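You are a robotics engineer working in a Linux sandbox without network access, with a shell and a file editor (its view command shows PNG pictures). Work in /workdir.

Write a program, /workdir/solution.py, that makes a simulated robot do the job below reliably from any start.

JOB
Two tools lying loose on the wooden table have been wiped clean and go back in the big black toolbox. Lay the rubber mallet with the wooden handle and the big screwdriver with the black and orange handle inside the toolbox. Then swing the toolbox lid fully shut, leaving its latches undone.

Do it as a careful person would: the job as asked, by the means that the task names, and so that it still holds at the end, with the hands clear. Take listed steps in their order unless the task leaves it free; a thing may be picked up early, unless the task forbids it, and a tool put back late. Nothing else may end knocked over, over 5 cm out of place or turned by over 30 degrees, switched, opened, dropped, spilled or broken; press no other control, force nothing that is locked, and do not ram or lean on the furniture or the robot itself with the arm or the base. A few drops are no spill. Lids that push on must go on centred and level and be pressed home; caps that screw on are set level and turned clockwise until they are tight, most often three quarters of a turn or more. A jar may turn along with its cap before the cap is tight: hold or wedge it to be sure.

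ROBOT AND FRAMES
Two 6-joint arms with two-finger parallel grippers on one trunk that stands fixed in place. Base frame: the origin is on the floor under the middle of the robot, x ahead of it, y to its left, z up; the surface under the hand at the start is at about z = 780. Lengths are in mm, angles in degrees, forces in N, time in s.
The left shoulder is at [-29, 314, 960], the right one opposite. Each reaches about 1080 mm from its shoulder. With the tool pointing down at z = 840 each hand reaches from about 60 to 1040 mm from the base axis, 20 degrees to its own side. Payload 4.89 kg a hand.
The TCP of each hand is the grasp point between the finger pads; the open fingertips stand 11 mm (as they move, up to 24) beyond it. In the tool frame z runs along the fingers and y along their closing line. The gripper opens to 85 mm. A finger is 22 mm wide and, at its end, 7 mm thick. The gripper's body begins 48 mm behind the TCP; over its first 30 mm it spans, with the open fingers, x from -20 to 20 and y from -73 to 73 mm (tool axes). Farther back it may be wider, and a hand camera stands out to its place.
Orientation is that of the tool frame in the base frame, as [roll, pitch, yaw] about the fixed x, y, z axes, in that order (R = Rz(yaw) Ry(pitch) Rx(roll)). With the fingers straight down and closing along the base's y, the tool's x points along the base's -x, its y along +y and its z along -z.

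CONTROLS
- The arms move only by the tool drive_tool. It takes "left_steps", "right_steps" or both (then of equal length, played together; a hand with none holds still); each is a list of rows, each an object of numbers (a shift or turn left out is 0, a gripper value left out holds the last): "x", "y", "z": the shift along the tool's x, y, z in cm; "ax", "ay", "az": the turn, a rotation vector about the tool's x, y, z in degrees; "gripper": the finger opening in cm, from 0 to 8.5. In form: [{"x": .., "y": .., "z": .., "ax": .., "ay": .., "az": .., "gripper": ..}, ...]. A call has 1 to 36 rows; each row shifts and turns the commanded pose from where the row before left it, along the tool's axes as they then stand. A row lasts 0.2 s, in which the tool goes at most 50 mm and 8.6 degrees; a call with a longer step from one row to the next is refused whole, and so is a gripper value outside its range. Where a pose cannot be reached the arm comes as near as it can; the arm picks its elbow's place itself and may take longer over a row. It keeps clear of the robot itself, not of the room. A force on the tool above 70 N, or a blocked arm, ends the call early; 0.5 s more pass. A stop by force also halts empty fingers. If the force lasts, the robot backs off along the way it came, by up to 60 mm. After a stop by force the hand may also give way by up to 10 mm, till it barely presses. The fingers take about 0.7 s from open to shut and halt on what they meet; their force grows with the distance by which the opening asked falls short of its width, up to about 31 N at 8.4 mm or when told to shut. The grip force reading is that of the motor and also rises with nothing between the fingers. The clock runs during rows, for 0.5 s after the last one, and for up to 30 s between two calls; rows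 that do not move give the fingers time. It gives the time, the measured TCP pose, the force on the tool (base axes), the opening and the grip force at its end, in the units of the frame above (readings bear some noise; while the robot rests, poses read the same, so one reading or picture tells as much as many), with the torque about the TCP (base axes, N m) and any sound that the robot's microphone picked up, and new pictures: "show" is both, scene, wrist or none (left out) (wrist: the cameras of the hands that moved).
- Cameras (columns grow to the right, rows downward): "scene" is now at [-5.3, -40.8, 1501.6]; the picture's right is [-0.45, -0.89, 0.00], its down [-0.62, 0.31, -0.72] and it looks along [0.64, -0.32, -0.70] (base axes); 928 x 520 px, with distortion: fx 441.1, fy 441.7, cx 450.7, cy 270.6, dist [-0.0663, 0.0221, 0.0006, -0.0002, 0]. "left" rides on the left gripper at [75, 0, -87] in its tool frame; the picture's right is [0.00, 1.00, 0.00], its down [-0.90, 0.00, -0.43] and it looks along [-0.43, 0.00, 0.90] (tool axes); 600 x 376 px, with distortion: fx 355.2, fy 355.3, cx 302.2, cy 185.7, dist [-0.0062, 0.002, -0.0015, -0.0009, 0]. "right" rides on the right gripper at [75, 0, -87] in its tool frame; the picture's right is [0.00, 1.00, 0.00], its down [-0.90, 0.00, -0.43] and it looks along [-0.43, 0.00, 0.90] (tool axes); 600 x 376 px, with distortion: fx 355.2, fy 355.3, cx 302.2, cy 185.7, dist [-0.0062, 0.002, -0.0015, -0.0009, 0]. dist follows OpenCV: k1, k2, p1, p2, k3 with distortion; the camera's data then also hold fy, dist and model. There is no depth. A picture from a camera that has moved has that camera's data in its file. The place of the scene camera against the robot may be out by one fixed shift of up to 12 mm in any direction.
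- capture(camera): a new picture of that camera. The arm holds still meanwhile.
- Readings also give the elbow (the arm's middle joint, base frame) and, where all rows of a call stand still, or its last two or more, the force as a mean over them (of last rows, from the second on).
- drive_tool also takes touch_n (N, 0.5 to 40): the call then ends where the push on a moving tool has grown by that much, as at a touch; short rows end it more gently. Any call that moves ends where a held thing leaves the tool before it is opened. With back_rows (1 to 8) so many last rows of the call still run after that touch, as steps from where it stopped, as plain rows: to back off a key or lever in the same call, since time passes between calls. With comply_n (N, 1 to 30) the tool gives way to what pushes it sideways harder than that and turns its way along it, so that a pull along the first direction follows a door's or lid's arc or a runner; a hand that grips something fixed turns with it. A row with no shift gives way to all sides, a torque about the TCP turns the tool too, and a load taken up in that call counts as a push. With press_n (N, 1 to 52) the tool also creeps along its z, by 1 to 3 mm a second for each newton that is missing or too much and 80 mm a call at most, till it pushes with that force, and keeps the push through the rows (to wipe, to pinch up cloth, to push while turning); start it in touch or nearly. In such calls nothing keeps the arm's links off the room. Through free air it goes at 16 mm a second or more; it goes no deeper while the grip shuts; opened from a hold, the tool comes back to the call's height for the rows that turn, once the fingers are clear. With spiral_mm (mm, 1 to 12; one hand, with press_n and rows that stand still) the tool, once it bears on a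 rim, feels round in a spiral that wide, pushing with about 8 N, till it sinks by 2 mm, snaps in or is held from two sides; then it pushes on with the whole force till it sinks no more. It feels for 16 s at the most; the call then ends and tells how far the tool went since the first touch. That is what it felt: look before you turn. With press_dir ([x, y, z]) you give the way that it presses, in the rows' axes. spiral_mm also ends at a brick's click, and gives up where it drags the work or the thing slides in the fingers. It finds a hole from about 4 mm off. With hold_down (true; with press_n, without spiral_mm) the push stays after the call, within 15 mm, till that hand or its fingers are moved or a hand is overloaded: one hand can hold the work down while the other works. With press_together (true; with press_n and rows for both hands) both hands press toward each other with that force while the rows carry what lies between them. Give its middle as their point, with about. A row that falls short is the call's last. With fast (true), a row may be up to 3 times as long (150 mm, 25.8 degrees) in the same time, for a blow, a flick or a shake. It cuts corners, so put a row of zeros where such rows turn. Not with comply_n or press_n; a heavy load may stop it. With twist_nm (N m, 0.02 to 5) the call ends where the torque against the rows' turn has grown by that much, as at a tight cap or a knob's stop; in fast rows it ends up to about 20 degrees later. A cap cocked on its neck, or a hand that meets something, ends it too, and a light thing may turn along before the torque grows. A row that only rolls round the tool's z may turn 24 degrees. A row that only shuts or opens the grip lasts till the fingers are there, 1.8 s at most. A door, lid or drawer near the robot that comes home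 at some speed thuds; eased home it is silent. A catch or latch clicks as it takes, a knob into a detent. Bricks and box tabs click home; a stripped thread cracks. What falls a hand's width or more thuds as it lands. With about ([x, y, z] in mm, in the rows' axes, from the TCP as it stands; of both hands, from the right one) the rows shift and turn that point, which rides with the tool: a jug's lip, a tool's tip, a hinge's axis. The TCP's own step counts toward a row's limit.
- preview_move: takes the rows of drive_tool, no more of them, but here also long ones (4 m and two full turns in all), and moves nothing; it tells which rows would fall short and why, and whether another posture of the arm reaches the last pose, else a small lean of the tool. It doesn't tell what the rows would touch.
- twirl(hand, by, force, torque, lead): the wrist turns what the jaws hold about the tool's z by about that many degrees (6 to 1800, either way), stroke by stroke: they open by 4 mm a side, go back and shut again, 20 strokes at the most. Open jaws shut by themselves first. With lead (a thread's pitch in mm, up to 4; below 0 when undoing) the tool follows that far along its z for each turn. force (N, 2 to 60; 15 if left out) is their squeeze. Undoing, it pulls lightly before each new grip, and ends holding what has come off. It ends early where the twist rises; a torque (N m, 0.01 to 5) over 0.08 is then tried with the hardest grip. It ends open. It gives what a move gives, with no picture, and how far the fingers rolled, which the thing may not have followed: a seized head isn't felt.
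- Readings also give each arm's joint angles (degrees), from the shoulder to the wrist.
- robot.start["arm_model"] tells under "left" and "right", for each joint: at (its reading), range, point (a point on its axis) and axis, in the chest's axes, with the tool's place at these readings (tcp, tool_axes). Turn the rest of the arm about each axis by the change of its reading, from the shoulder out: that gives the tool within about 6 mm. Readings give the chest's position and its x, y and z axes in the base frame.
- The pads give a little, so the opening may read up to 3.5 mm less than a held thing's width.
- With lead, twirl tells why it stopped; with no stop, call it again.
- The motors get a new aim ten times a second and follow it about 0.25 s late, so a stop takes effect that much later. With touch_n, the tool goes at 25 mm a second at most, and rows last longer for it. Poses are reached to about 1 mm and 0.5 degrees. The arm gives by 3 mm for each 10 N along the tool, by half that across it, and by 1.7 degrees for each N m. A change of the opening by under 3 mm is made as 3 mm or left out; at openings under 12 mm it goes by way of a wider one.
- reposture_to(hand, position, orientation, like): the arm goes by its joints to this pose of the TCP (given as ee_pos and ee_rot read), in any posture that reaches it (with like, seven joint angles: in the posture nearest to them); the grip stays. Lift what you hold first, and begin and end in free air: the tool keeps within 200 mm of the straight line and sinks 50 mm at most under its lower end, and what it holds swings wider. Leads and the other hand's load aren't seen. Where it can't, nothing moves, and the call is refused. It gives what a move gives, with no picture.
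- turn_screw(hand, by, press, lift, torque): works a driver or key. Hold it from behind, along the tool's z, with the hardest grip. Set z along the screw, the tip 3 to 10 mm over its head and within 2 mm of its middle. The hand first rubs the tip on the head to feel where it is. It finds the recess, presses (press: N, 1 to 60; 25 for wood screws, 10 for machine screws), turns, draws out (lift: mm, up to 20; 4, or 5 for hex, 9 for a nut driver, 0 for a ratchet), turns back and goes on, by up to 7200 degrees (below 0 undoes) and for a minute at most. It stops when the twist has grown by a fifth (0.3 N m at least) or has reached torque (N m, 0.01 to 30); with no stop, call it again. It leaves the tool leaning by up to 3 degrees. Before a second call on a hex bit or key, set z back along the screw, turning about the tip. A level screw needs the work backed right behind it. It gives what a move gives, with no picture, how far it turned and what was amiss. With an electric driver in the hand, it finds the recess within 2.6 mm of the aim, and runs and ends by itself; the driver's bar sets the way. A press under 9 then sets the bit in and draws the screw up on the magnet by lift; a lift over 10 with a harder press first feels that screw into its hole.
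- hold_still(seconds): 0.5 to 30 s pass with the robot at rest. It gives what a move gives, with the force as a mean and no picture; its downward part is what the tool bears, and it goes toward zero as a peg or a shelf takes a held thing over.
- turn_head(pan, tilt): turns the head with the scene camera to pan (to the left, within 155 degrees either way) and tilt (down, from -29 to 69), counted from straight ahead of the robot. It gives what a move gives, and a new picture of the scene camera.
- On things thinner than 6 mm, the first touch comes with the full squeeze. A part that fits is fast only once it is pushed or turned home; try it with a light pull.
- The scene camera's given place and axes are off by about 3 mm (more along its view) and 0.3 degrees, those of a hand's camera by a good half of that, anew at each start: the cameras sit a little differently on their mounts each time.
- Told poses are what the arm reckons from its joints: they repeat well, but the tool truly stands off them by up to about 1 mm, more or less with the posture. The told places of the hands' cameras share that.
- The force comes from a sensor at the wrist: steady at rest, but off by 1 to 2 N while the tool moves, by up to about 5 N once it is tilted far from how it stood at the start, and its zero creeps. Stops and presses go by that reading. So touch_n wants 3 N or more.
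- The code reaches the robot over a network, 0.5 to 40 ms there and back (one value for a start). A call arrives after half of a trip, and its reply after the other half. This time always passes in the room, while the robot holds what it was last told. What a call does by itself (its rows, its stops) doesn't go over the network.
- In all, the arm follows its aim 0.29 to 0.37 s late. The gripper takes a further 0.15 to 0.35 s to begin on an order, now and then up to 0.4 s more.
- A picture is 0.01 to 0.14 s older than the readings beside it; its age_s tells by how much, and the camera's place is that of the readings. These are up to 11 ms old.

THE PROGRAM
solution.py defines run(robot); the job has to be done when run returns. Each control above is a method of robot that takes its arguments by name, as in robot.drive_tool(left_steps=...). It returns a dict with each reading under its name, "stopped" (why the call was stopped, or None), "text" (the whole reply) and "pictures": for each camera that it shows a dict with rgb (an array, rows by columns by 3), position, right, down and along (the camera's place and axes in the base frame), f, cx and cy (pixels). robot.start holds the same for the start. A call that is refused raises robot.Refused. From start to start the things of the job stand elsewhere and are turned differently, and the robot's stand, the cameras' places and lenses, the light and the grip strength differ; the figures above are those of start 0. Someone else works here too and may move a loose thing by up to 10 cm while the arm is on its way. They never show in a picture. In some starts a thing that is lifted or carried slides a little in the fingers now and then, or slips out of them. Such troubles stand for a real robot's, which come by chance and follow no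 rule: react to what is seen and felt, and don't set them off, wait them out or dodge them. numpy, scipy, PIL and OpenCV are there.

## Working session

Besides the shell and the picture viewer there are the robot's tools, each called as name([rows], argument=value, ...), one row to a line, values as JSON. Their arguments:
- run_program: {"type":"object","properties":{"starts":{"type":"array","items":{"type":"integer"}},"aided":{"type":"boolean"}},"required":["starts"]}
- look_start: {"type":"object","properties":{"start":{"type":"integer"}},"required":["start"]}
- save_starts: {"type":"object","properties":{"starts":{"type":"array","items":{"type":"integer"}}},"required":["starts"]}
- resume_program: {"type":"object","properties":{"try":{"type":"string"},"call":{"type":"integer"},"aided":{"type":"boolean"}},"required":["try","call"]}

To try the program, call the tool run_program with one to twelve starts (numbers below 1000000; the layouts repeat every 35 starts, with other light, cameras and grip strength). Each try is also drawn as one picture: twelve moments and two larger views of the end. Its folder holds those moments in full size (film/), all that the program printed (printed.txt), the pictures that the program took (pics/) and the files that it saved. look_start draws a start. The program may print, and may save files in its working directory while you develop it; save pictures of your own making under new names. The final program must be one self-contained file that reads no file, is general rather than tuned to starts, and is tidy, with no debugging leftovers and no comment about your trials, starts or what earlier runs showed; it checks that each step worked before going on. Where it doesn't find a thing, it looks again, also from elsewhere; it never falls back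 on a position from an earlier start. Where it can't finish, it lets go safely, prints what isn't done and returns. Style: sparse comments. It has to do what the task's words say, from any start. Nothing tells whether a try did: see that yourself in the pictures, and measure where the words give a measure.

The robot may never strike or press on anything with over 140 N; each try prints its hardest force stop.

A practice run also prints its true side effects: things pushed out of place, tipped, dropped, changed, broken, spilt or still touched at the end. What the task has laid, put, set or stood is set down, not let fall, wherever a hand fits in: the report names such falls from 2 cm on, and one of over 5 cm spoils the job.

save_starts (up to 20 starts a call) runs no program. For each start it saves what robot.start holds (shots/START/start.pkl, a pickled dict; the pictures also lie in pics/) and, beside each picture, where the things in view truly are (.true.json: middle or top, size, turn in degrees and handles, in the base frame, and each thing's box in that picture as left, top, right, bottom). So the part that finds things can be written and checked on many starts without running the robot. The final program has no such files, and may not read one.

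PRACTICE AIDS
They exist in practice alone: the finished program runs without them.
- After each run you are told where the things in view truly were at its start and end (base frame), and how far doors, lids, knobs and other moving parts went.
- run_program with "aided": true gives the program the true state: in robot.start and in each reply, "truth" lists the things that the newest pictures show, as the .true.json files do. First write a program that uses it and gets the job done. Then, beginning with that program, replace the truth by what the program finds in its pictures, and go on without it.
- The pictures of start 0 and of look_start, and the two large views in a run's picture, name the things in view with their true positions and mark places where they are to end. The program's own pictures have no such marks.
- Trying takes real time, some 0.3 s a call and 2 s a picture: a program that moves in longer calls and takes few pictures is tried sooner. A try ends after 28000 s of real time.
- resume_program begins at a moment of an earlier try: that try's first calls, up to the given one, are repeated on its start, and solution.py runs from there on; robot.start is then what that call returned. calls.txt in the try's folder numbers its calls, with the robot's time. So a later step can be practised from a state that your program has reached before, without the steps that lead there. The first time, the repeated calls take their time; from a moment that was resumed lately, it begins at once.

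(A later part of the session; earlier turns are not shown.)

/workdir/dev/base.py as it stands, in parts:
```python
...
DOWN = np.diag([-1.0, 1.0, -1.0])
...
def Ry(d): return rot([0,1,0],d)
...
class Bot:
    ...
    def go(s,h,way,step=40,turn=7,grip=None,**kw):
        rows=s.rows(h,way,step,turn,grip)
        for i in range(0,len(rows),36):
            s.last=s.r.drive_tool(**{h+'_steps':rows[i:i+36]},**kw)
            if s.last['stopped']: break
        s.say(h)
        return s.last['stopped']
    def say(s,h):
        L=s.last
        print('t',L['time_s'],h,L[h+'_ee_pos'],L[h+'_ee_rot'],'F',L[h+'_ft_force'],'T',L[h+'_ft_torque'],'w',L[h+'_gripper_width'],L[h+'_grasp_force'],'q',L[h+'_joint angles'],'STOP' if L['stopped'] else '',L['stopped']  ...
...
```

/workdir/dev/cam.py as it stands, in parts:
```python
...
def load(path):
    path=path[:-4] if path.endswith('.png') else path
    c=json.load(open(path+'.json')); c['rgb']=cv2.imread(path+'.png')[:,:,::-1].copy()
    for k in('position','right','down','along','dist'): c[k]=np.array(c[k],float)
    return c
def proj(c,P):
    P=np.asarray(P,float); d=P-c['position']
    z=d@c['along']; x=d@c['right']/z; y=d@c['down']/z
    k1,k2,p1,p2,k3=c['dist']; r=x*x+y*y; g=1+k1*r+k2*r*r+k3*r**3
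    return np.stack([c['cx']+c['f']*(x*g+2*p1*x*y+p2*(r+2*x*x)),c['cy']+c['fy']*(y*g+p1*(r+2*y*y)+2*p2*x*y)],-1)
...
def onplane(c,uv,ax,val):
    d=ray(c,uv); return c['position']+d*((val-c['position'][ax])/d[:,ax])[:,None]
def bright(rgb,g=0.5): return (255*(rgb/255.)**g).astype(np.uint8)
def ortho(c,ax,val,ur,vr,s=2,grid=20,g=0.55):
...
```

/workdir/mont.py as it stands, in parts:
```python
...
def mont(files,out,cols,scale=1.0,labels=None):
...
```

View /workdir/v/a.png

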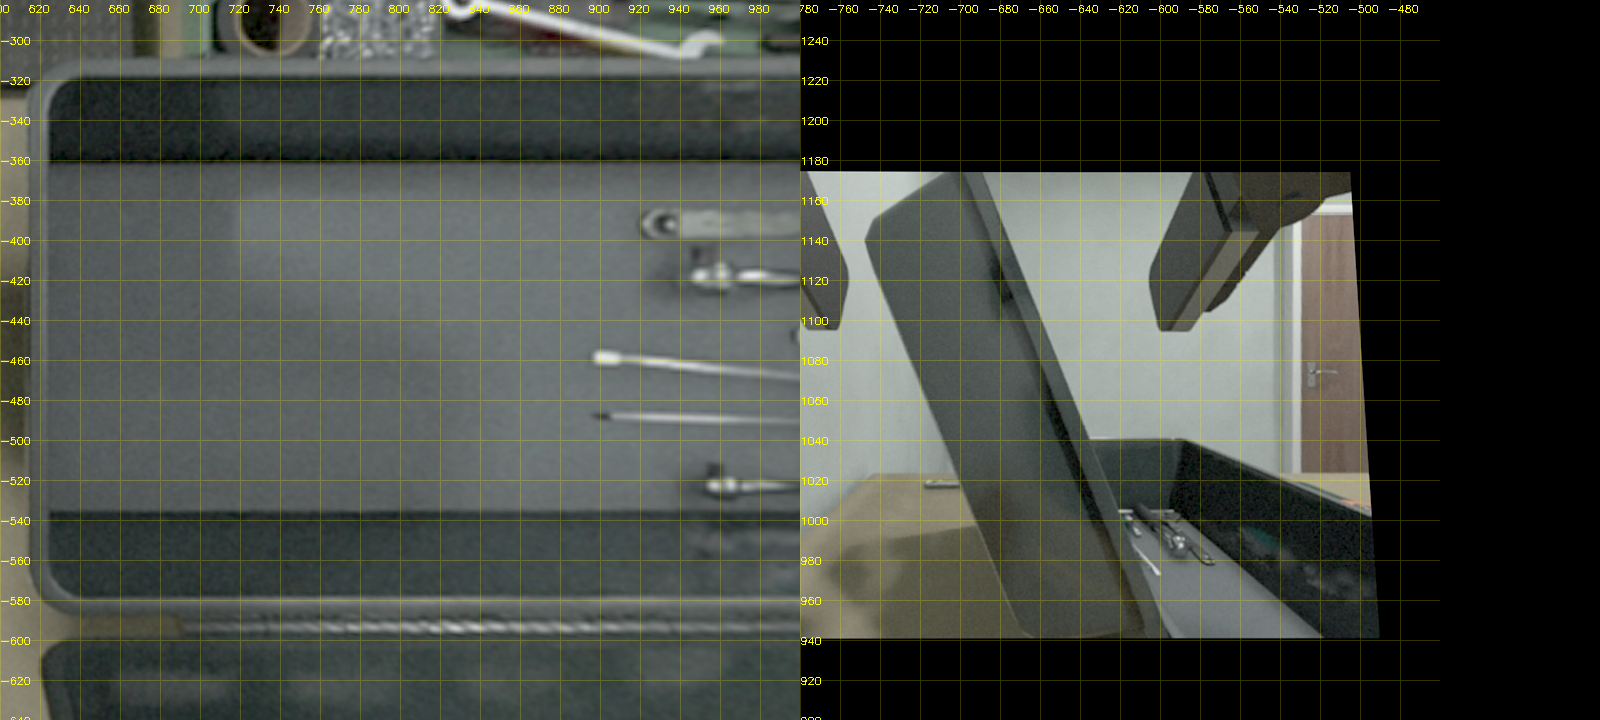

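View /workdir/v/b.png

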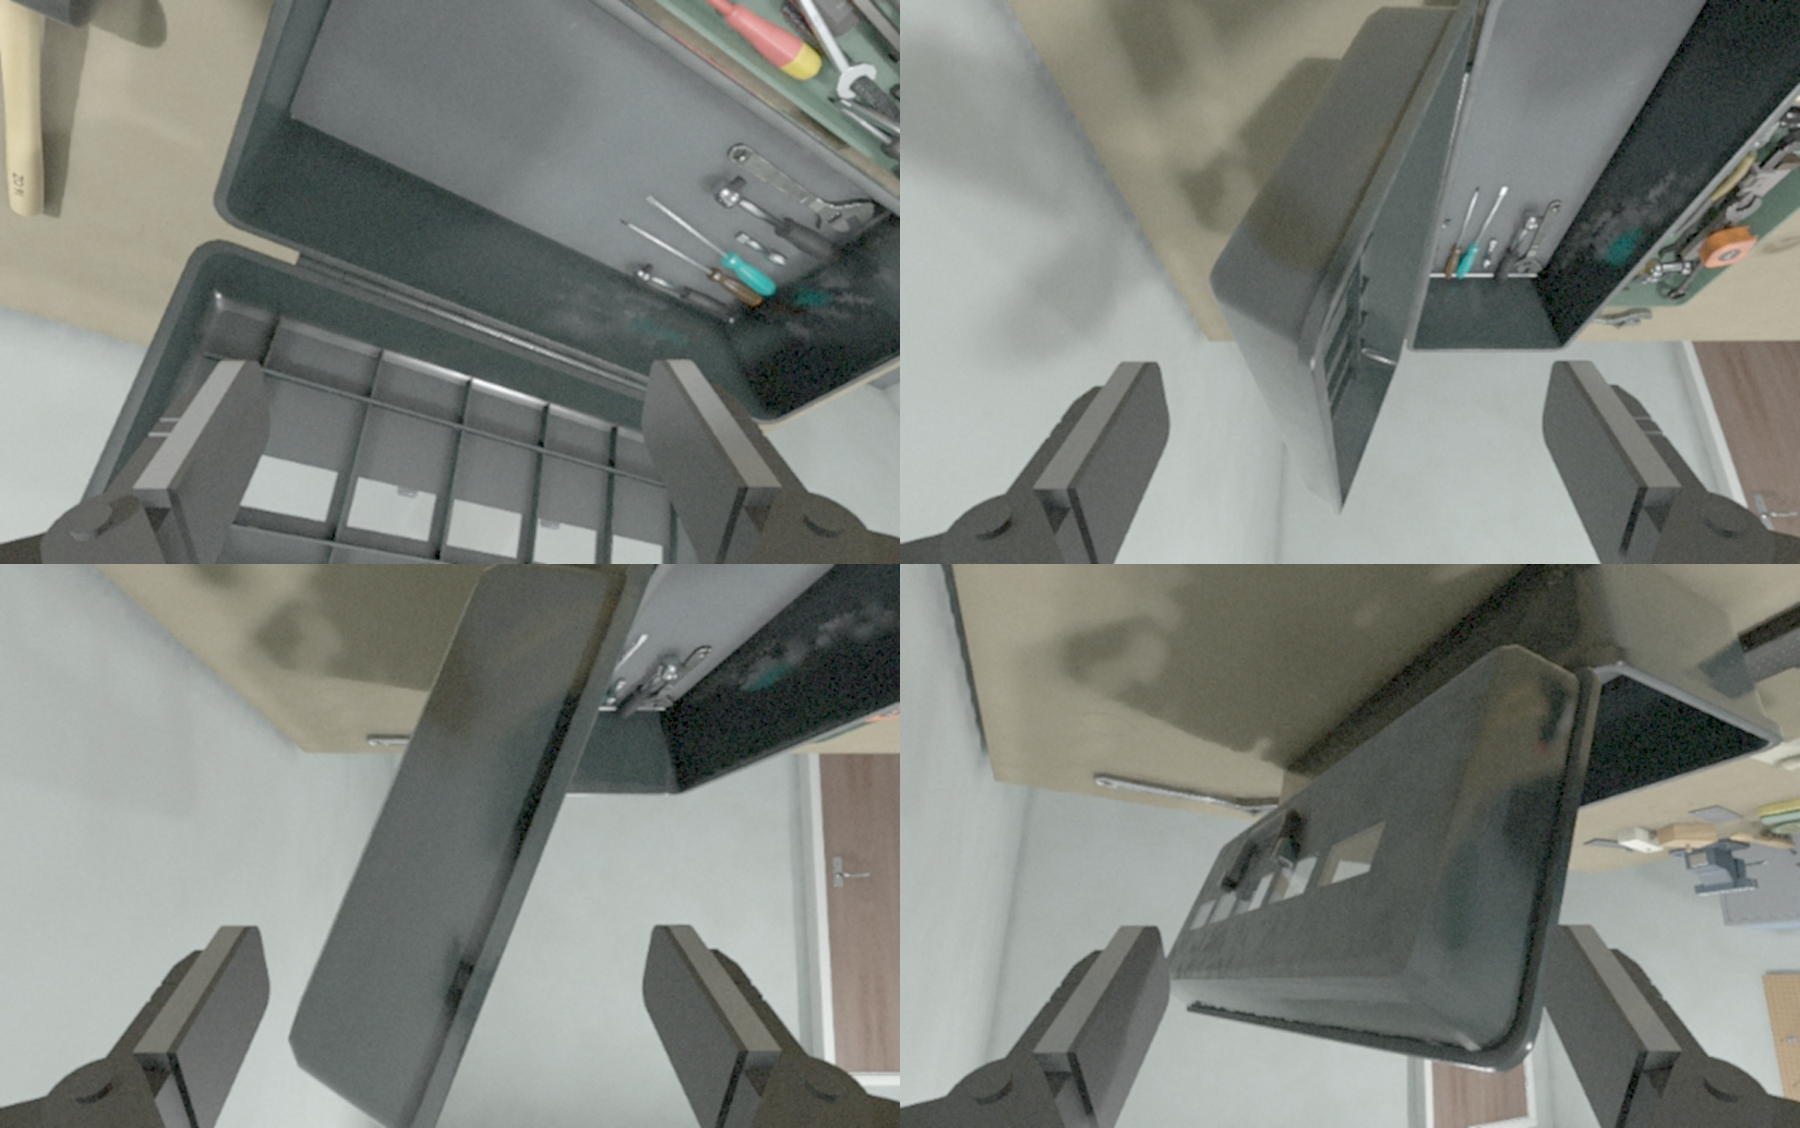

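```bash
cd /workdir; cat > dev/e2.py <<'E'
def lidpose(th,r,n,x):
    c,s=np.cos(np.radians(th)),np.sin(np.radians(th))
    er=np.array([0,c,s]); en=np.array([0,-s,c])
    return np.array([x,-591,931])+r*er+n*en, np.stack([-er,-en,[1,0,0]],1)
def lid(robot,cam='right'):
    o=robot.capture(camera=cam)
    print('   lid',[t.get('now') for t in o['truth'] if t['name']=='toolbox lid'])
def run(robot):
    b=Bot(robot)
    b.go('left',[([330,450,1300],DOWN)])
    b.go('right',[([450,-650,1200],Ry(-45)@DOWN),lidpose(112,200,33,520)])
    lid(robot)
    b.go('right',[lidpose(112,200,33,648)],step=15)
    lid(robot)
    th=112
    for t in (105,95,85,75,60,45,30):
        b.go('right',[lidpose(a,200,33,648) for a in np.linspace(th,t,int((th-t)/2)+1)[1:]])
        th=t
        b.last=robot.hold_still(seconds=1); b.say('right')
        lid(robot)
    b.go('right',[lidpose(30,200,33,560)],step=10)
    lid(robot); lid(robot,'scene')
    print(b.last['text'])
E
cat dev/base.py dev/e2.py > solution.py
```

```text
(no output)
```

run_program(starts=[0], aided=true)

```text
start 0: the program ran to its end; ended at 36 s after 29 calls; force stops 0; side effects: none; picture: runs/003_start0/film.png
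truly, at the start (base frame, mm): rubber mallet middle [430.0, -649.0, 802.0], turned 90.0 degrees; toolbox top [950.0, -446.0, 784.0], turned 90.0 degrees; black and orange flat screwdriver middle [385.0, 48.0, 792.0], turned -17.0 degrees; toolbox lid middle [950.0, -693.0, 1046.0], turned to 112.0 degrees (shut 0.0, open 112.0)
truly, at the end (base frame, mm): rubber mallet middle [430.0, -649.0, 802.0], turned 90.0 degrees; black and orange flat screwdriver middle [385.0, 48.0, 792.0], turned -17.0 degrees; toolbox lid middle [948.0, -446.0, 983.0], turned to -0.0 degrees (shut 0.0, open 112.0); chair-end toolbox latch middle [742.0, -296.0, 873.0], turned to 165.0 degrees (shut 0.0, open 165.0); bit case lid middle [622.0, -245.0, 803.0], turned to -0.0 degrees (shut 0.0, open 100.0); ribbed bit case middle [622.0, -244.0, 789.0], turned 92.0 degrees; drill box middle [352.0, -475.0, 788.0], turned 34.0 degrees; bit case clasp middle [621.0, -202.0, 797.0], turned to 0.0 degrees (shut 0.0, open 85.0); cloth tape roll middle [778.0, -253.0, 809.0], turned 90.0 degrees; carrying handle middle [948.0, -484.0, 1014.0], turned to -0.0 degrees (shut 0.0, open 90.0); cable clip bag middle [842.0, -259.0, 834.0], turned 179.0 degrees; 8 mm chrome socket middle [762.0, -179.0, 807.0], turned 92.0 degrees; 9 mm chrome socket middle [761.0, -158.0, 807.0], turned 92.0 degrees; screw box middle [853.0, -254.0, 802.0], turned -180.0 degrees; 10 mm chrome socket middle [760.0, -137.0, 807.0], turned 92.0 degrees; toolbox middle [948.0, -441.0, 855.0], turned 90.0 degrees
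truly, parts that move: toolbox lid turns from 0 (shut) to 112 (open) degrees: 112 at the start, -0 to 112 on the way, -0 at the end; chair-end toolbox latch turns from 0 (shut) to 165 (open) degrees: 165 at the start, 165 to 165 on the way, 165 at the end; bit case lid turns from 0 (shut) to 100 (open) degrees: -0 at the start, -0 to -0 on the way, -0 at the end; bit case clasp turns from 0 (shut) to 85 (open) degrees: 0 at the start, 0 to 0 on the way, 0 at the end; carrying handle turns from 0 (shut) to 90 (open) degrees: -0 at the start, -0 to -0 on the way, -0 at the end
.9, -92.0] F [1.4, -3.6, -0.4] T [0.01, -0.16, 0.37] w 85.1 0.5 q [-48.2, 20.4, 0.0, 125.4, 235.6, 41.9, -5.3]   []
   lid [86.0]
t 21.0 right [647.9, -570.9, 1132.8] [-89.4, 74.8, -89.2] F [0.4, -2.6, -1.0] T [0.05, -0.12, 0.29] w 85.1 0.7 q [-44.5, 19.3, 0.0, 127.8, 237.3, 45.3, -15.0]   []
t 22.6 right [647.9, -570.8, 1133.0] [-89.4, 74.8, -89.2] F [0.8, -1.9, -0.6] T [0.02, -0.11, 0.28] w 85.1 0.2 q [-44.5, 19.3, 0.0, 127.8, 237.3, 45.3, -15.0]   []
   lid [76.2]
t 24.7 right [647.9, -519.1, 1120.2] [-90.0, 60.0, -89.9] F [1.3, -0.7, -1.2] T [0.0, -0.2, 0.29] w 85.1 0.6 q [-37.9, 19.3, 0.0, 131.2, 240.5, 52.0, -29.9]   []
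t 26.2 right [647.8, -519.2, 1120.2] [-89.9, 60.0, -89.9] F [0.9, 0.3, -1.7] T [0.01, -0.24, 0.24] w 85.1 0.3 q [-37.9, 19.3, 0.0, 131.2, 240.5, 52.1, -30.0]   []
   lid [57.3]
t 28.3 right [648.0, -473.4, 1096.3] [-89.9, 44.9, -90.2] F [0.3, -0.9, -3.0] T [-0.08, -0.18, 0.3] w 85.1 0.1 q [-31.1, 22.4, 0.0, 133.3, 245.7, 59.1, -45.1]   []
t 29.9 right [648.0, -473.2, 1096.0] [-89.9, 45.0, -90.2] F [0.5, -0.2, -2.8] T [-0.05, -0.2, 0.28] w 85.1 0.3 q [-31.1, 22.4, 0.0, 133.3, 245.7, 59.1, -45.0]   []
   lid [42.5]
t 32.0 right [648.2, -434.3, 1059.0] [-90.0, 30.1, -89.9] F [1.0, -1.6, -4.5] T [-0.12, -0.23, 0.34] w 85.1 0.7 q [-25.2, 28.5, 0.0, 134.2, 252.7, 64.7, -59.9]   []
t 33.5 right [648.2, -434.3, 1059.0] [-90.0, 30.2, -89.9] F [0.7, -1.0, -5.5] T [-0.13, -0.26, 0.33] w 85.1 0.4 q [-25.2, 28.5, 0.0, 134.2, 252.7, 64.7, -59.8]   []
   lid [27.3]
t 36.0 right [559.9, -434.7, 1060.1] [-90.1, 29.8, -89.8] F [1.1, -1.5, -0.5] T [0.02, -0.12, 0.3] w 85.1 0.0 q [-34.7, 23.6, 0.0, 149.0, 262.5, 54.9, -60.2]   ['heard: thud']
   lid [-0.0]
   lid [-0.0]
time_s: 36.0
left_ee_pos: [329.2, 449.8, 1299.8]
left_ee_rot: [180.0, -0.1, 180.0]
left_ft_force: [-0.5, -0.2, -0.6]
left_ft_torque: [0.04, -0.06, 0.01]
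left_gripper_width: 85.1
left_grasp_force: 0.1
left_joint angles: [-36.0, -27.7, 0.0, 86.1, 58.3, 90.0, -36.0]
left_elbow: [-95.9, 298.2, 1336.0]
right_ee_pos: [559.9, -434.7, 1060.1]
right_ee_rot: [-90.1, 29.8, -89.8]
right_ft_force: [1.1, -1.5, -0.5]
right_ft_torque: [0.02, -0.12, 0.3]
right_gripper_width: 85.1
right_grasp_force: 0.0
right_joint angles: [-34.7, 23.6, 0.0, 149.0, 262.5, 54.9, -60.2]
right_elbow: [204.0, -511.1, 1349.1]
right joints allow a turn about the tool's z of: [230.0, -110.0]
chest position: [0.3, 0.1, 960.0]
chest axes: [[1.0, 0.0, 0.0], [0.0, 1.0, 0.0], [0.0, 0.0, 1.0]]
head pan, tilt: [-26.8, 44.3]
heard: thud
```

```bash
cd /workdir; head -16 runs/003_start0/printed.txt | cut -c1-190; python3 -c "
import sys,glob; sys.path.insert(0,'dev')
from cam import *; from mont import mont
fs=sorted(glob.glob('runs/003_start0/pics/*_right.png'))[1:]
mont([bright(load(f)['rgb'],0.6)[:,:,::-1].copy() for f in fs[:2]+fs[4:5]+fs[7:]],'v/b.png',3,1)
"
```

```text
t 3.3 left [329.4, 449.6, 1299.0] [-179.8, 0.0, -180.0] F [-0.9, -0.2, -0.1] T [0.04, -0.14, 0.02] w 85.1 0.1 q [-36.2, -27.8, 0.0, 86.2, 58.2, 89.8, -36.2]   []
t 7.5 right [519.1, -696.6, 1104.2] [91.2, 68.0, 90.9] F [0.9, -1.4, -0.9] T [0.0, -0.18, 0.3] w 85.1 0.0 q [-74.3, 20.4, 0.0, 133.5, 242.2, 16.0, 20.4]   []
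   lid [112.0]
t 10.0 right [648.5, -696.8, 1104.5] [89.0, 67.8, 89.4] F [0.5, -1.2, -0.6] T [0.0, -0.12, 0.27] w 85.1 0.1 q [-56.3, 29.4, 0.0, 117.2, 237.3, 33.4, 22.7]   []
   lid [112.0]
t 11.3 right [647.9, -675.5, 1114.3] [91.2, 75.0, 90.9] F [2.8, -4.8, -2.0] T [0.05, -0.18, 0.29] w 85.1 0.1 q [-54.5, 26.2, 0.0, 119.9, 235.6, 35.8, 14.5]   []
t 12.8 right [647.9, -675.3, 1114.4] [91.3, 75.0, 90.9] F [2.2, -4.3, -2.2] T [0.06, -0.15, 0.27] w 85.1 0.6 q [-54.5, 26.2, 0.0, 119.9, 235.5, 35.8, 14.5]   []
   lid [106.4]
t 14.5 right [647.7, -641.0, 1127.7] [86.1, 84.9, 86.2] F [0.2, -4.6, -1.6] T [0.04, -0.21, 0.27] w 85.1 0.4 q [-51.7, 23.3, 0.0, 122.4, 236.3, 38.3, 5.5]   []
t 16.1 right [647.7, -641.0, 1127.7] [85.5, 84.9, 85.6] F [0.4, -4.5, -1.9] T [0.04, -0.25, 0.24] w 85.1 0.2 q [-51.7, 23.3, 0.0, 122.4, 236.4, 38.3, 5.5]   []
   lid [96.1]
t 17.8 right [647.8, -606.0, 1133.3] [-91.8, 84.9, -91.9] F [1.9, -4.0, -0.3] T [0.02, -0.16, 0.38] w 85.1 0.1 q [-48.2, 20.4, 0.0, 125.4, 235.6, 41.9, -5.3]   []
t 19.3 right [647.7, -605.6, 1133.4] [-91.9, 84.9, -92.0] F [1.4, -3.6, -0.4] T [0.01, -0.16, 0.37] w 85.1 0.5 q [-48.2, 20.4, 0.0, 125.4, 235.6, 41.9, -5.3]   []
   lid [86.0]
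t 21.0 right [647.9, -570.9, 1132.8] [-89.4, 74.8, -89.2] F [0.4, -2.6, -1.0] T [0.05, -0.12, 0.29] w 85.1 0.7 q [-44.5, 19.3, 0.0, 127.8, 237.3, 45.3, -15.0]   []
t 22.6 right [647.9, -570.8, 1133.0] [-89.4, 74.8, -89.2] F [0.8, -1.9, -0.6] T [0.02, -0.11, 0.28] w 85.1 0.2 q [-44.5, 19.3, 0.0, 127.8, 237.3, 45.3, -15.0]   []
```

View /workdir/v/b.png

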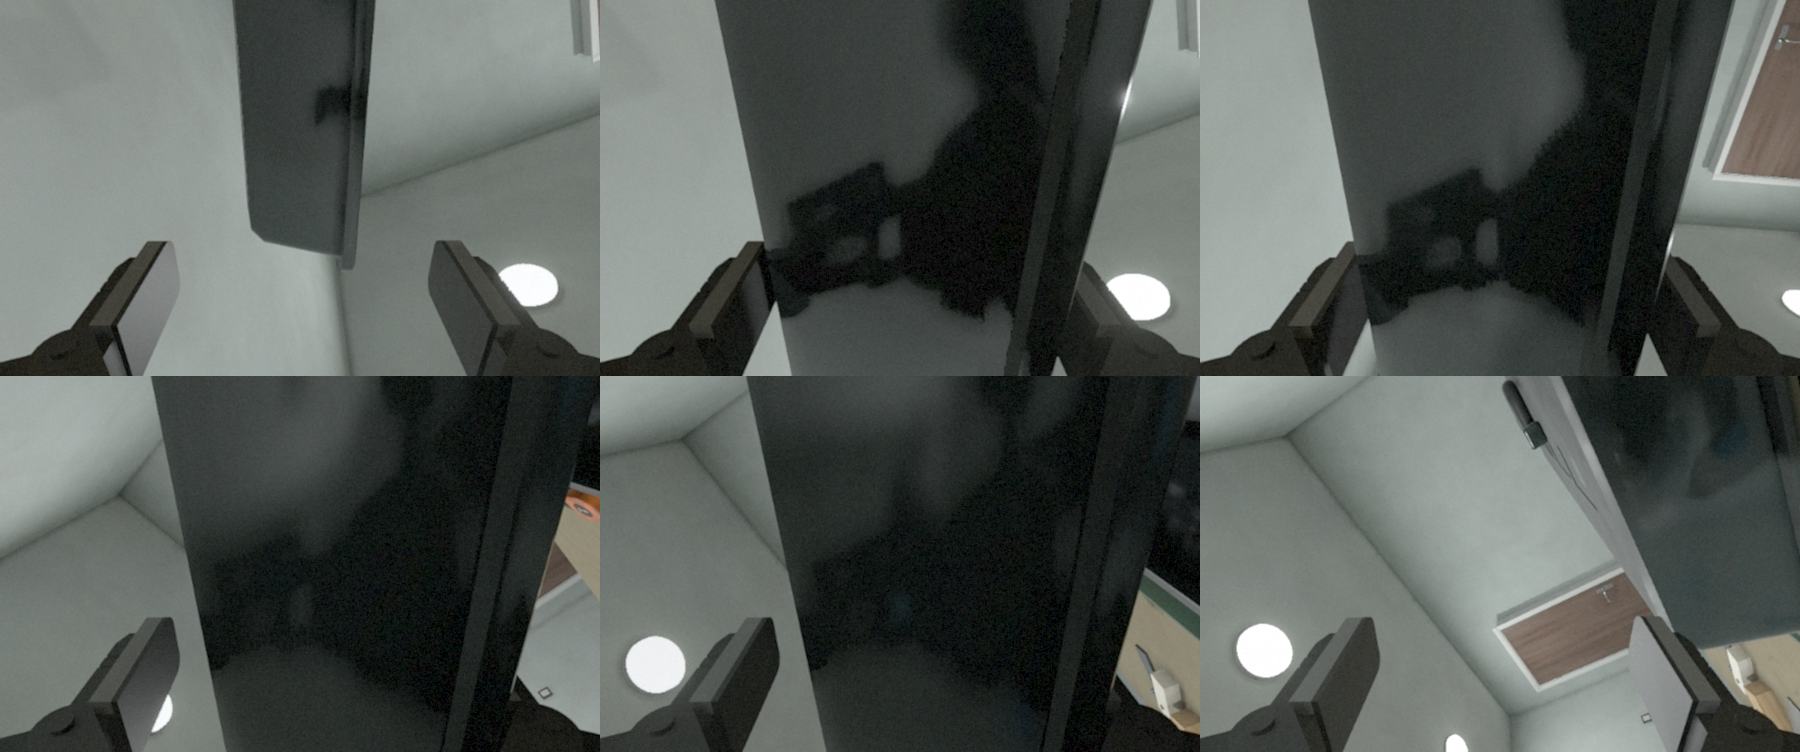

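View /workdir/runs/003_start0/film.png

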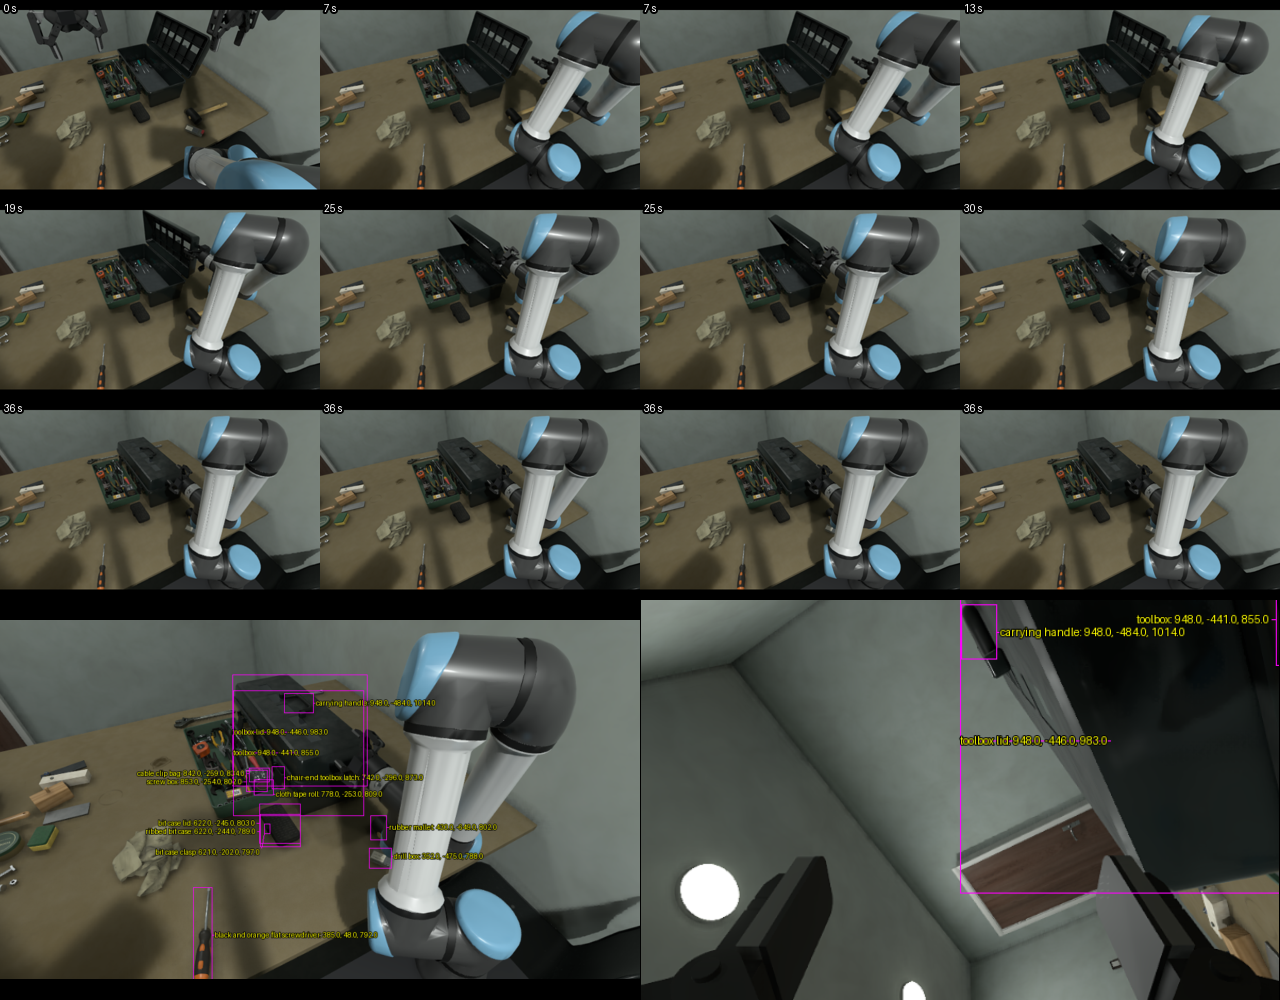

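```bash
cd /workdir; python3 -c "
import sys,glob; sys.path.insert(0,'dev')
from cam import *; from mont import mont
mont([f'shots/{s}/pics/000_right.png' for s in range(20)],'v/a.png',4,0.75,list(range(20)))
d='runs/002_start0/pics/'
a=ortho(load(d+'021_right'),2,806,(340,520),(-830,-460),2.5,g=0.7)
b=ortho(load(d+'023_right'),2,806,(340,520),(-830,-460),2.5,g=0.7)
c=ortho(load(d+'028_right'),2,790,(340,520),(-100,200),3,g=0.7)
mont([a,b,c],'v/b.png',3)
for s in range(20):
    for cam in('scene','right'):
        c=load(f'shots/{s}/pics/000_{cam}')
        P=np.stack(np.meshgrid(np.arange(280,500,5),np.arange(-400,0,5),[780]),-1).reshape(-1,3)
        uv=proj(c,P).round().astype(int); h,w=c['rgb'].shape[:2]; ok=(uv[:,0]>=0)&(uv[:,0]<w)&(uv[:,1]>=0)&(uv[:,1]<h)
        m=np.median(c['rgb'][uv[ok,1],uv[ok,0]],0)
        print(s,cam,c['f'],m,(m/m[1]).round(2),c['position'] if cam=='scene' else '',end=' | ')
    print()
"
```

```text
0 scene 441.1 [75. 72. 54.] [1.04 1.   0.75] [  -5.3  -40.8 1501.6] | 0 right 355.2 [85. 81. 61.] [1.05 1.   0.75]  | 
1 scene 364.9 [90. 82. 60.] [1.1  1.   0.73] [  -5.1  -37.6 1499.5] | 1 right 355.2 [94. 85. 63.] [1.11 1.   0.74]  | 
2 scene 412.7 [68. 65. 51.] [1.05 1.   0.78] [ -10.6  -54.9 1506.7] | 2 right 355.2 [71. 69. 53.] [1.03 1.   0.77]  | 
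3 scene 354.7 [92. 84. 61.] [1.1  1.   0.73] [  -5.9  -39.1 1499.5] | 3 right 355.2 [108. 100.  75.] [1.08 1.   0.75]  | 
4 scene 383.8 [63. 62. 50.] [1.02 1.   0.81] [  -8.3  -45.5 1500.9] | 4 right 355.2 [69. 68. 56.] [1.01 1.   0.82]  | 
5 scene 351.7 [80. 73. 56.] [1.1  1.   0.77] [   5.5  -25.6 1510.3] | 5 right 355.2 [101.  89.  64.] [1.13 1.   0.72]  | 
6 scene 351.2 [80. 77. 59.] [1.04 1.   0.77] [ -23.4  -66.2 1502.7] | 6 right 355.2 [84. 76. 55.] [1.11 1.   0.72]  | 
7 scene 364.3 [84. 79. 63.] [1.06 1.   0.8 ] [ -24.6  -63.1 1497.8] | 7 right 355.2 [108.  99.  76.] [1.09 1.   0.77]  | 
8 scene 432.9 [82. 77. 57.] [1.06 1.   0.74] [ -17.   -54.3 1497.3] | 8 right 355.2 [94. 87. 67.] [1.08 1.   0.77]  | 
9 scene 343.8 [100.  91.  68.] [1.1  1.   0.75] [ -35.9  -69.6 1494.3] | 9 right 355.2 [106.  91.  66.] [1.16 1.   0.73]  | 
10 scene 351.2 [78. 71. 53.] [1.1  1.   0.75] [  -9.3  -46.  1499.9] | 10 right 355.2 [86. 85. 67.] [1.01 1.   0.79]  | 
11 scene 430.6 [66. 62. 47.] [1.06 1.   0.76] [ -10.6  -55.5 1507.5] | 11 right 355.2 [62. 58. 43.] [1.07 1.   0.74]  | 
12 scene 474.8 [101.  97.  78.] [1.04 1.   0.8 ] [ -13.7  -56.1 1503.5] | 12 right 355.2 [122. 115.  93.] [1.06 1.   0.81]  | 
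13 scene 361.1 [84. 76. 55.] [1.11 1.   0.72] [   5.1  -17.6 1505.7] | 13 right 355.2 [114. 105.  80.] [1.09 1.   0.76]  | 
14 scene 391.7 [88.5 82.  62. ] [1.08 1.   0.76] [  -9.5  -48.6 1501.9] | 14 right 355.2 [95.  79.  55.5] [1.2 1.  0.7]  | 
15 scene 367.1 [76. 71. 54.] [1.07 1.   0.76] [ -22.3  -65.9 1503.7] | 15 right 355.2 [98.  89.  65.5] [1.1  1.   0.74]  | 
16 scene 456.3 [83. 78. 59.] [1.06 1.   0.76] [  -4.6  -40.9 1502.7] | 16 right 355.2 [122. 115.  90.] [1.06 1.   0.78]  | 
17 scene 411.2 [96. 92. 70.] [1.04 1.   0.76] [ -13.1  -50.5 1498.7] | 17 right 355.2 [99. 91. 70.] [1.09 1.   0.77]  | 
18 scene 420.2 [89. 79. 59.] [1.13 1.   0.75] [ -13.   -54.1 1502.4] | 18 right 355.2 [98. 88. 67.] [1.11 1.   0.76]  | 
19 scene 430.8 [67. 64. 49.] [1.05 1.   0.77] [ -10.9  -48.2 1499.7] | 19 right 355.2 [75. 68. 50.] [1.1  1.   0.74]  | 
```

View /workdir/v/a.png

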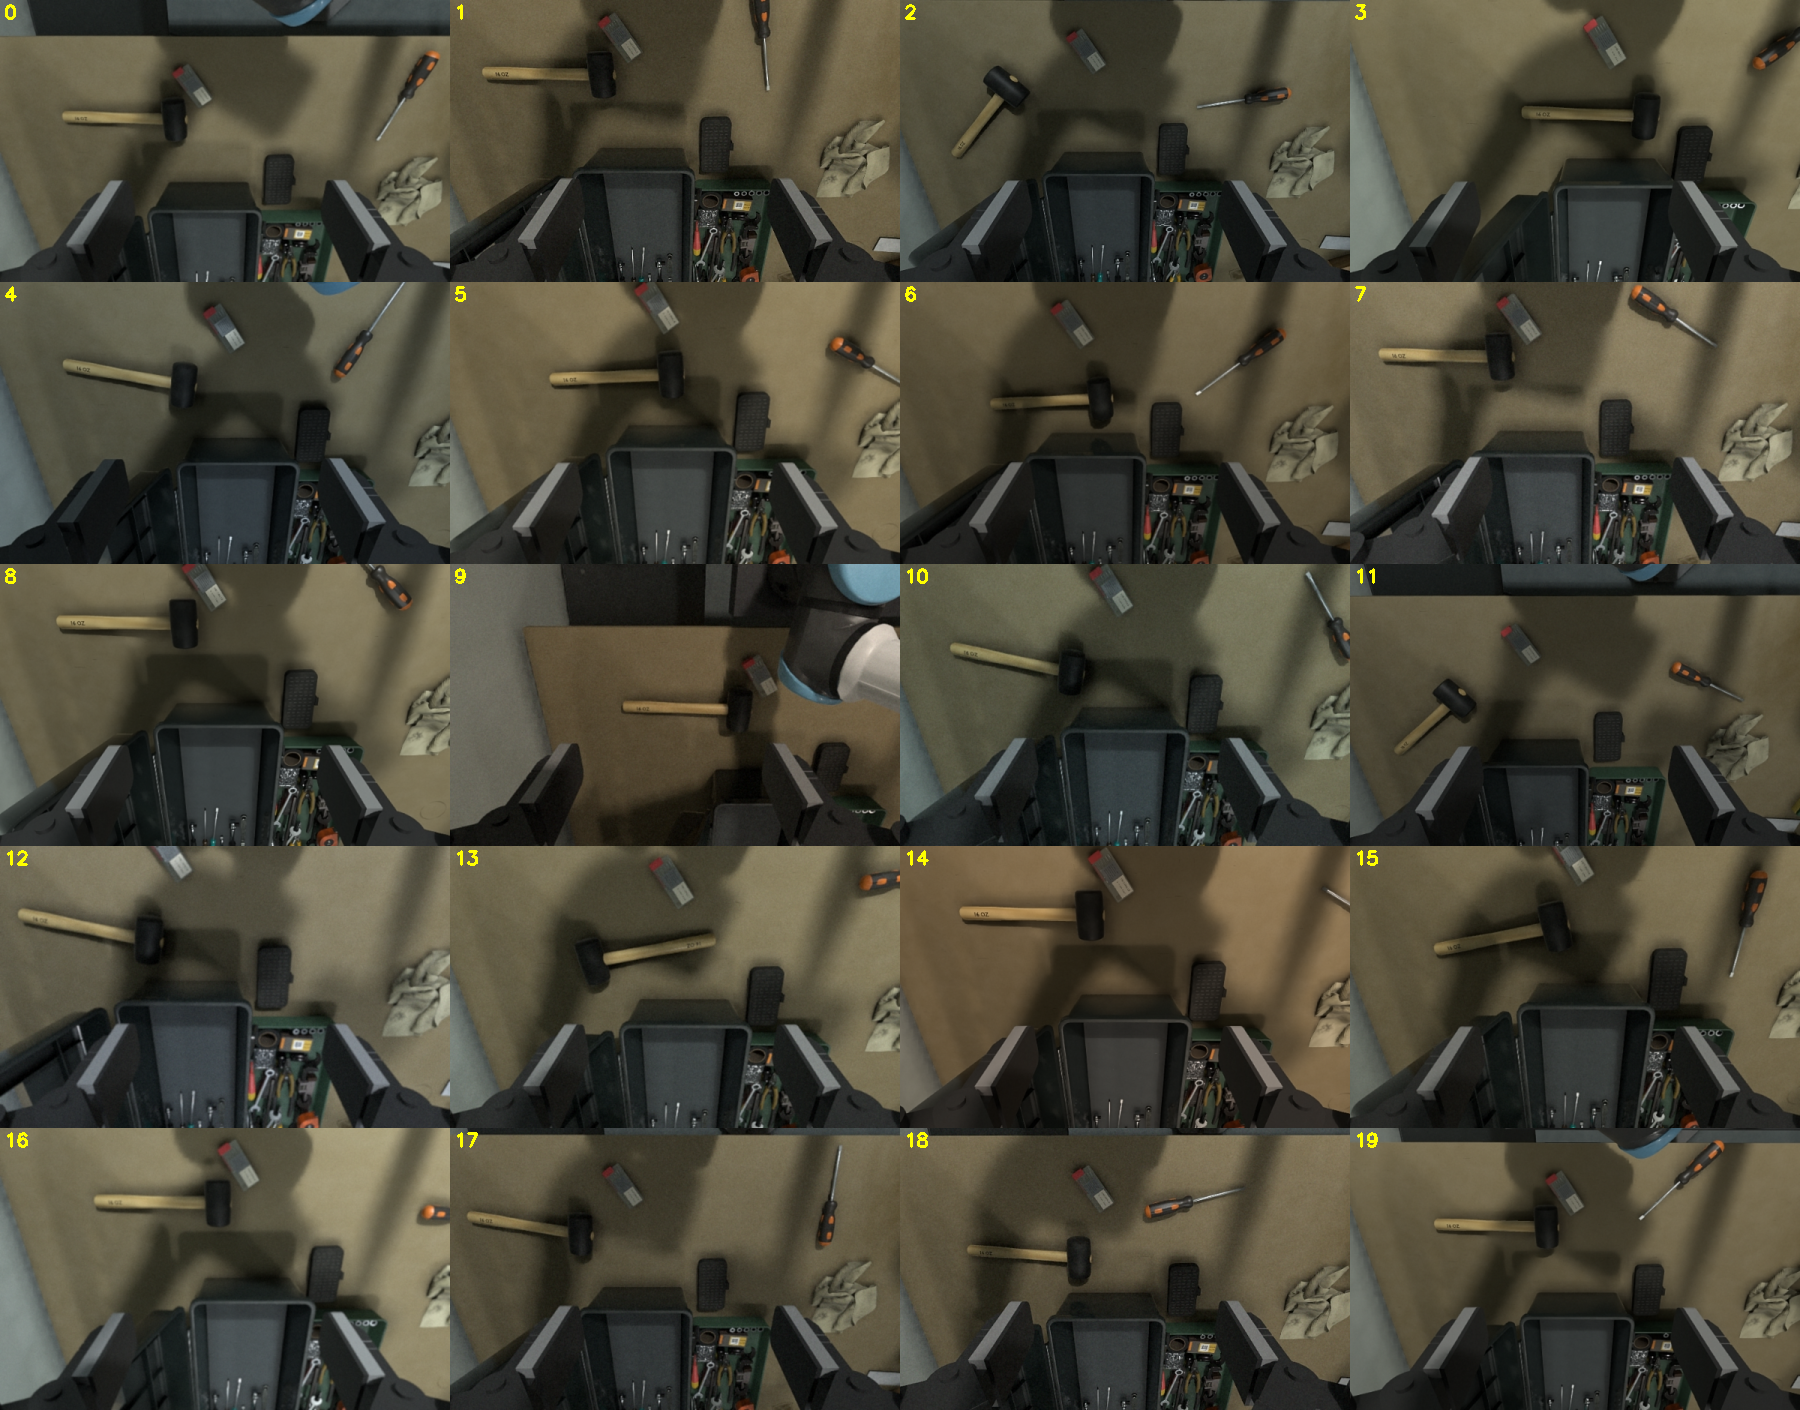

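View /workdir/v/b.png

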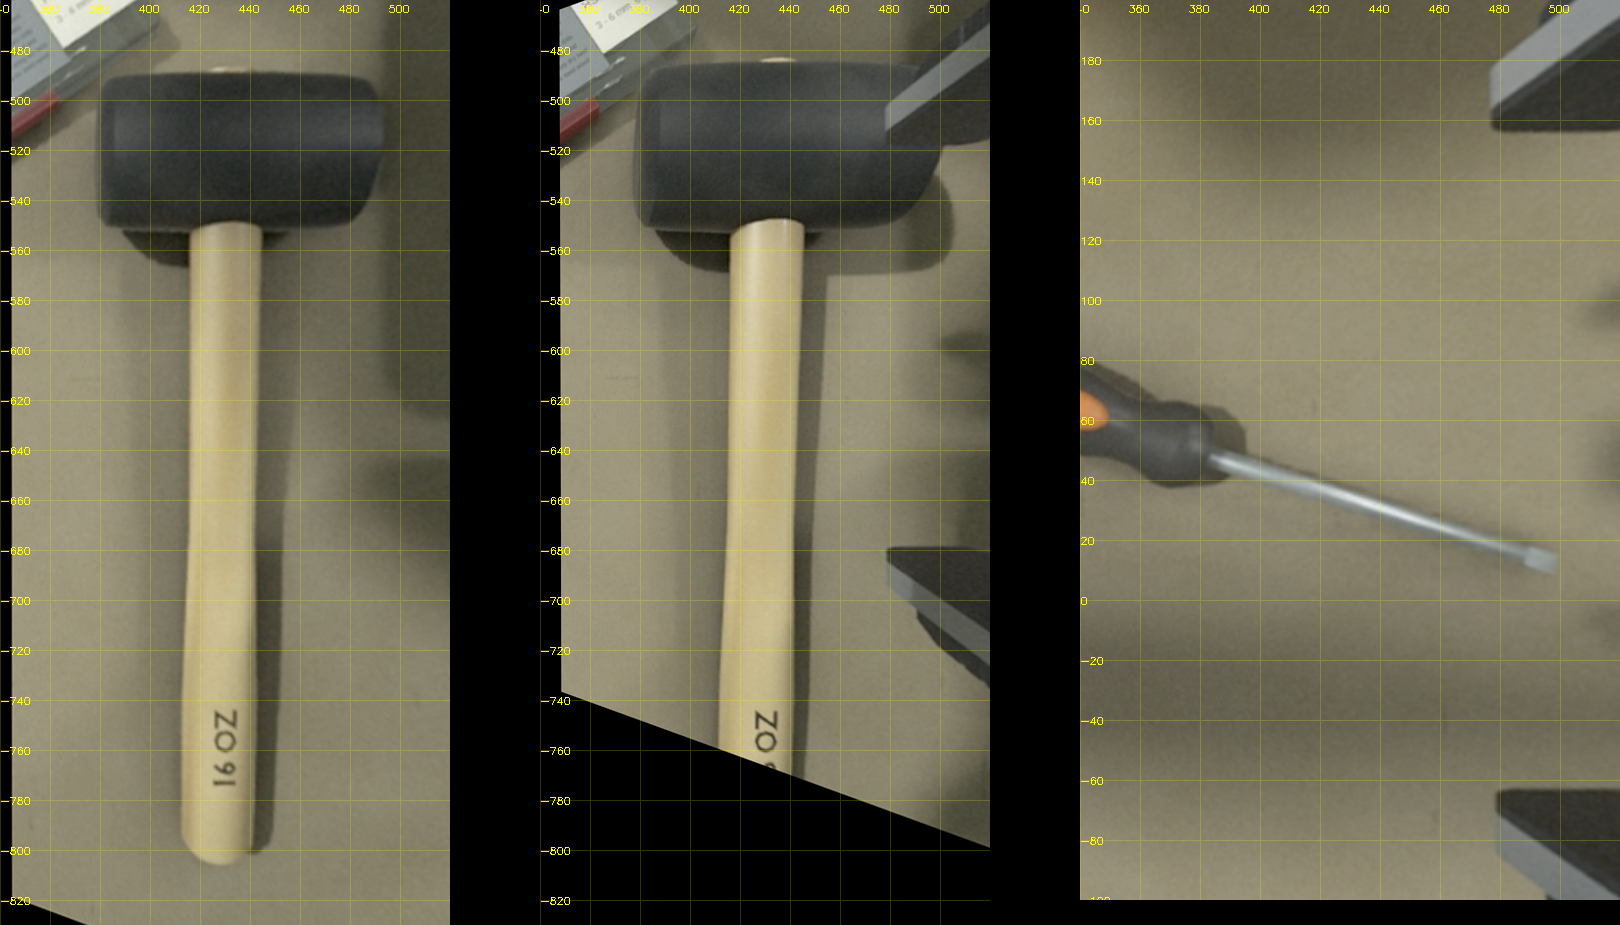

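```bash
cd /workdir; python3 -c "
import pickle,sys
sys.path.insert(0,'dev')
from cam import *
for s in range(20):
    st=pickle.load(open(f'shots/{s}/start.pkl','rb'))
    print(s,st['left_joint angles'],st['right_joint angles'],st['right_ee_rot'],st['chest position'])
c=load('shots/0/pics/000_right')
print(onplane(c,[[0,215],[58,350],[300,47]],2,780))
c=load('shots/0/pics/000_scene')
print(onplane(c,[[768,306],[600,165],[360,518],[0,192],[340,113]],2,780))
c=load('runs/002_start0/pics/007_right')
print(onplane(c,[[273,200],[295,203],[250,232],[343,218],[324,232],[250,305],[350,305],[215,0],[410,0],[245,300],[358,300]],2,788))
"

```

```text
0 [40.1, 16.1, 0.0, 39.1, 55.2, 90.0, 40.1] [-32.7, -32.3, 0.0, 79.2, 46.8, 90.0, -32.7] [-180.0, -0.1, 180.0] [0.3, 0.1, 960.0]
1 [38.5, 12.4, 0.0, 46.0, 58.4, 90.0, 38.5] [-14.1, -24.2, 0.0, 76.5, 52.6, 90.0, -14.0] [-180.0, 0.2, -180.0] [-0.2, 0.0, 960.0]
2 [38.9, 10.0, 0.0, 55.5, 65.4, 90.0, 38.9] [-25.0, -25.1, 0.0, 68.3, 43.2, 89.9, -24.9] [179.9, 0.0, 179.9] [-0.1, 0.0, 960.0]
3 [35.5, 5.3, 0.0, 60.8, 66.2, 90.0, 35.6] [-37.5, -21.9, 0.0, 83.3, 61.4, 90.0, -37.5] [180.0, 0.0, -180.0] [0.2, 0.1, 960.0]
4 [41.8, 13.8, 0.0, 50.6, 64.4, 89.9, 41.8] [-44.2, -27.9, 0.0, 80.1, 52.2, 90.0, -44.1] [180.0, 0.0, 180.0] [0.1, -0.0, 960.0]
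5 [39.6, 14.6, 0.0, 42.4, 56.9, 90.0, 39.6] [-30.2, -23.3, 0.0, 80.5, 57.1, 90.0, -30.2] [180.0, 0.0, -180.0] [-0.1, -0.1, 960.1]
6 [43.7, 16.6, 0.0, 47.0, 63.6, 90.0, 43.7] [-15.9, -24.8, 0.0, 76.3, 51.5, 90.0, -15.9] [180.0, 0.0, -180.0] [-0.0, 0.1, 960.0]
7 [41.1, 15.5, 0.0, 43.5, 58.9, 90.0, 41.1] [-13.1, -24.7, 0.0, 79.3, 54.6, 90.0, -13.0] [-180.0, 0.1, 180.0] [-0.0, 0.0, 960.0]
8 [40.8, 14.7, 0.0, 45.3, 59.9, 90.0, 40.9] [-28.3, -22.2, 0.0, 79.2, 57.0, 90.0, -28.3] [-180.0, 0.0, -179.9] [-0.1, -0.0, 960.0]
9 [42.7, 19.6, 0.0, 35.3, 54.9, 89.9, 42.7] [-97.0, -27.0, 0.0, 85.7, 58.7, 90.1, -97.1] [-180.0, -0.1, -180.0] [-0.0, -0.1, 959.9]
10 [43.3, 16.0, 0.0, 47.7, 63.7, 90.0, 43.4] [-31.4, -23.9, 0.0, 80.7, 57.0, 90.1, -31.4] [-179.8, 0.1, -179.9] [-0.2, -0.1, 960.1]
11 [42.3, 14.6, 0.0, 49.6, 64.2, 90.0, 42.3] [-30.2, -29.3, 0.0, 74.1, 44.7, 90.0, -30.2] [-180.0, 0.0, 180.0] [0.1, -0.0, 960.1]
12 [37.9, 8.4, 0.0, 57.2, 65.9, 90.2, 37.9] [-21.9, -20.6, 0.0, 82.6, 62.1, 90.0, -22.0] [-180.0, 0.0, -179.9] [0.0, 0.1, 959.8]
13 [38.3, 10.9, 0.0, 50.0, 60.9, 90.0, 38.3] [-23.2, -21.2, 0.0, 82.9, 61.9, 89.9, -23.2] [-180.0, 0.2, -179.9] [0.1, -0.0, 960.0]
14 [41.8, 13.9, 0.0, 50.5, 64.4, 90.0, 41.8] [-32.1, -25.7, 0.0, 85.3, 59.4, 89.9, -32.3] [179.9, -0.1, -179.8] [0.0, -0.0, 960.0]
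15 [43.1, 15.7, 0.0, 48.0, 63.8, 90.0, 43.1] [-24.2, -21.9, 0.0, 83.3, 61.6, 90.0, -24.2] [-179.9, 0.2, 180.0] [-0.1, -0.0, 960.0]
16 [38.9, 9.8, 0.0, 55.6, 65.4, 90.0, 38.9] [-36.5, -25.2, 0.0, 79.3, 54.1, 90.0, -36.5] [-180.0, 0.0, -179.9] [0.1, -0.1, 960.1]
17 [38.4, 9.1, 0.0, 56.3, 65.5, 90.1, 38.4] [-13.6, -21.5, 0.0, 70.4, 48.9, 90.0, -13.5] [-180.0, 0.0, -180.0] [0.1, 0.1, 960.0]
18 [37.2, 7.6, 0.0, 58.2, 65.8, 90.0, 37.2] [-14.3, -24.9, 0.0, 78.4, 53.5, 90.0, -14.3] [-180.0, 0.0, -180.0] [0.1, 0.1, 959.9]
19 [41.6, 13.6, 0.0, 50.8, 64.5, 90.0, 41.3] [-34.2, -30.9, 0.0, 74.7, 43.8, 90.0, -34.2] [-180.0, 0.0, -180.0] [0.1, 0.2, 960.1]
[[  571.87301453 -1036.40570534   780.        ]
 [  979.89557874 -1033.75214034   780.        ]
 [  237.40094759  -398.89482701   780.        ]]
[[  235.54896089  -953.71336556   780.        ]
 [  866.318115   -1006.96411961   780.        ]
 [  239.83256507   -11.31997738   780.        ]
 [ 1577.18440013   695.2344067    780.        ]
 [ 1597.83652588  -383.50340376   780.        ]]
[[1007.16326505 -500.00687865  788.        ]
 [1012.99338033 -461.5410892   788.        ]
 [1073.5473326  -544.36356717  788.        ]
 [1043.28806581 -375.59059526  788.        ]
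 [1073.08527617 -408.8428326   788.        ]
 [1250.5128234  -555.29118132  788.        ]
 [1249.8004173  -350.44432215  788.        ]
 [ 697.16638254 -569.206621    788.        ]
 [ 696.44276992 -301.20031599  788.        ]
 [1237.10439431 -564.62439564  788.        ]
 [1236.31901296 -335.00658514  788.        ]]
```

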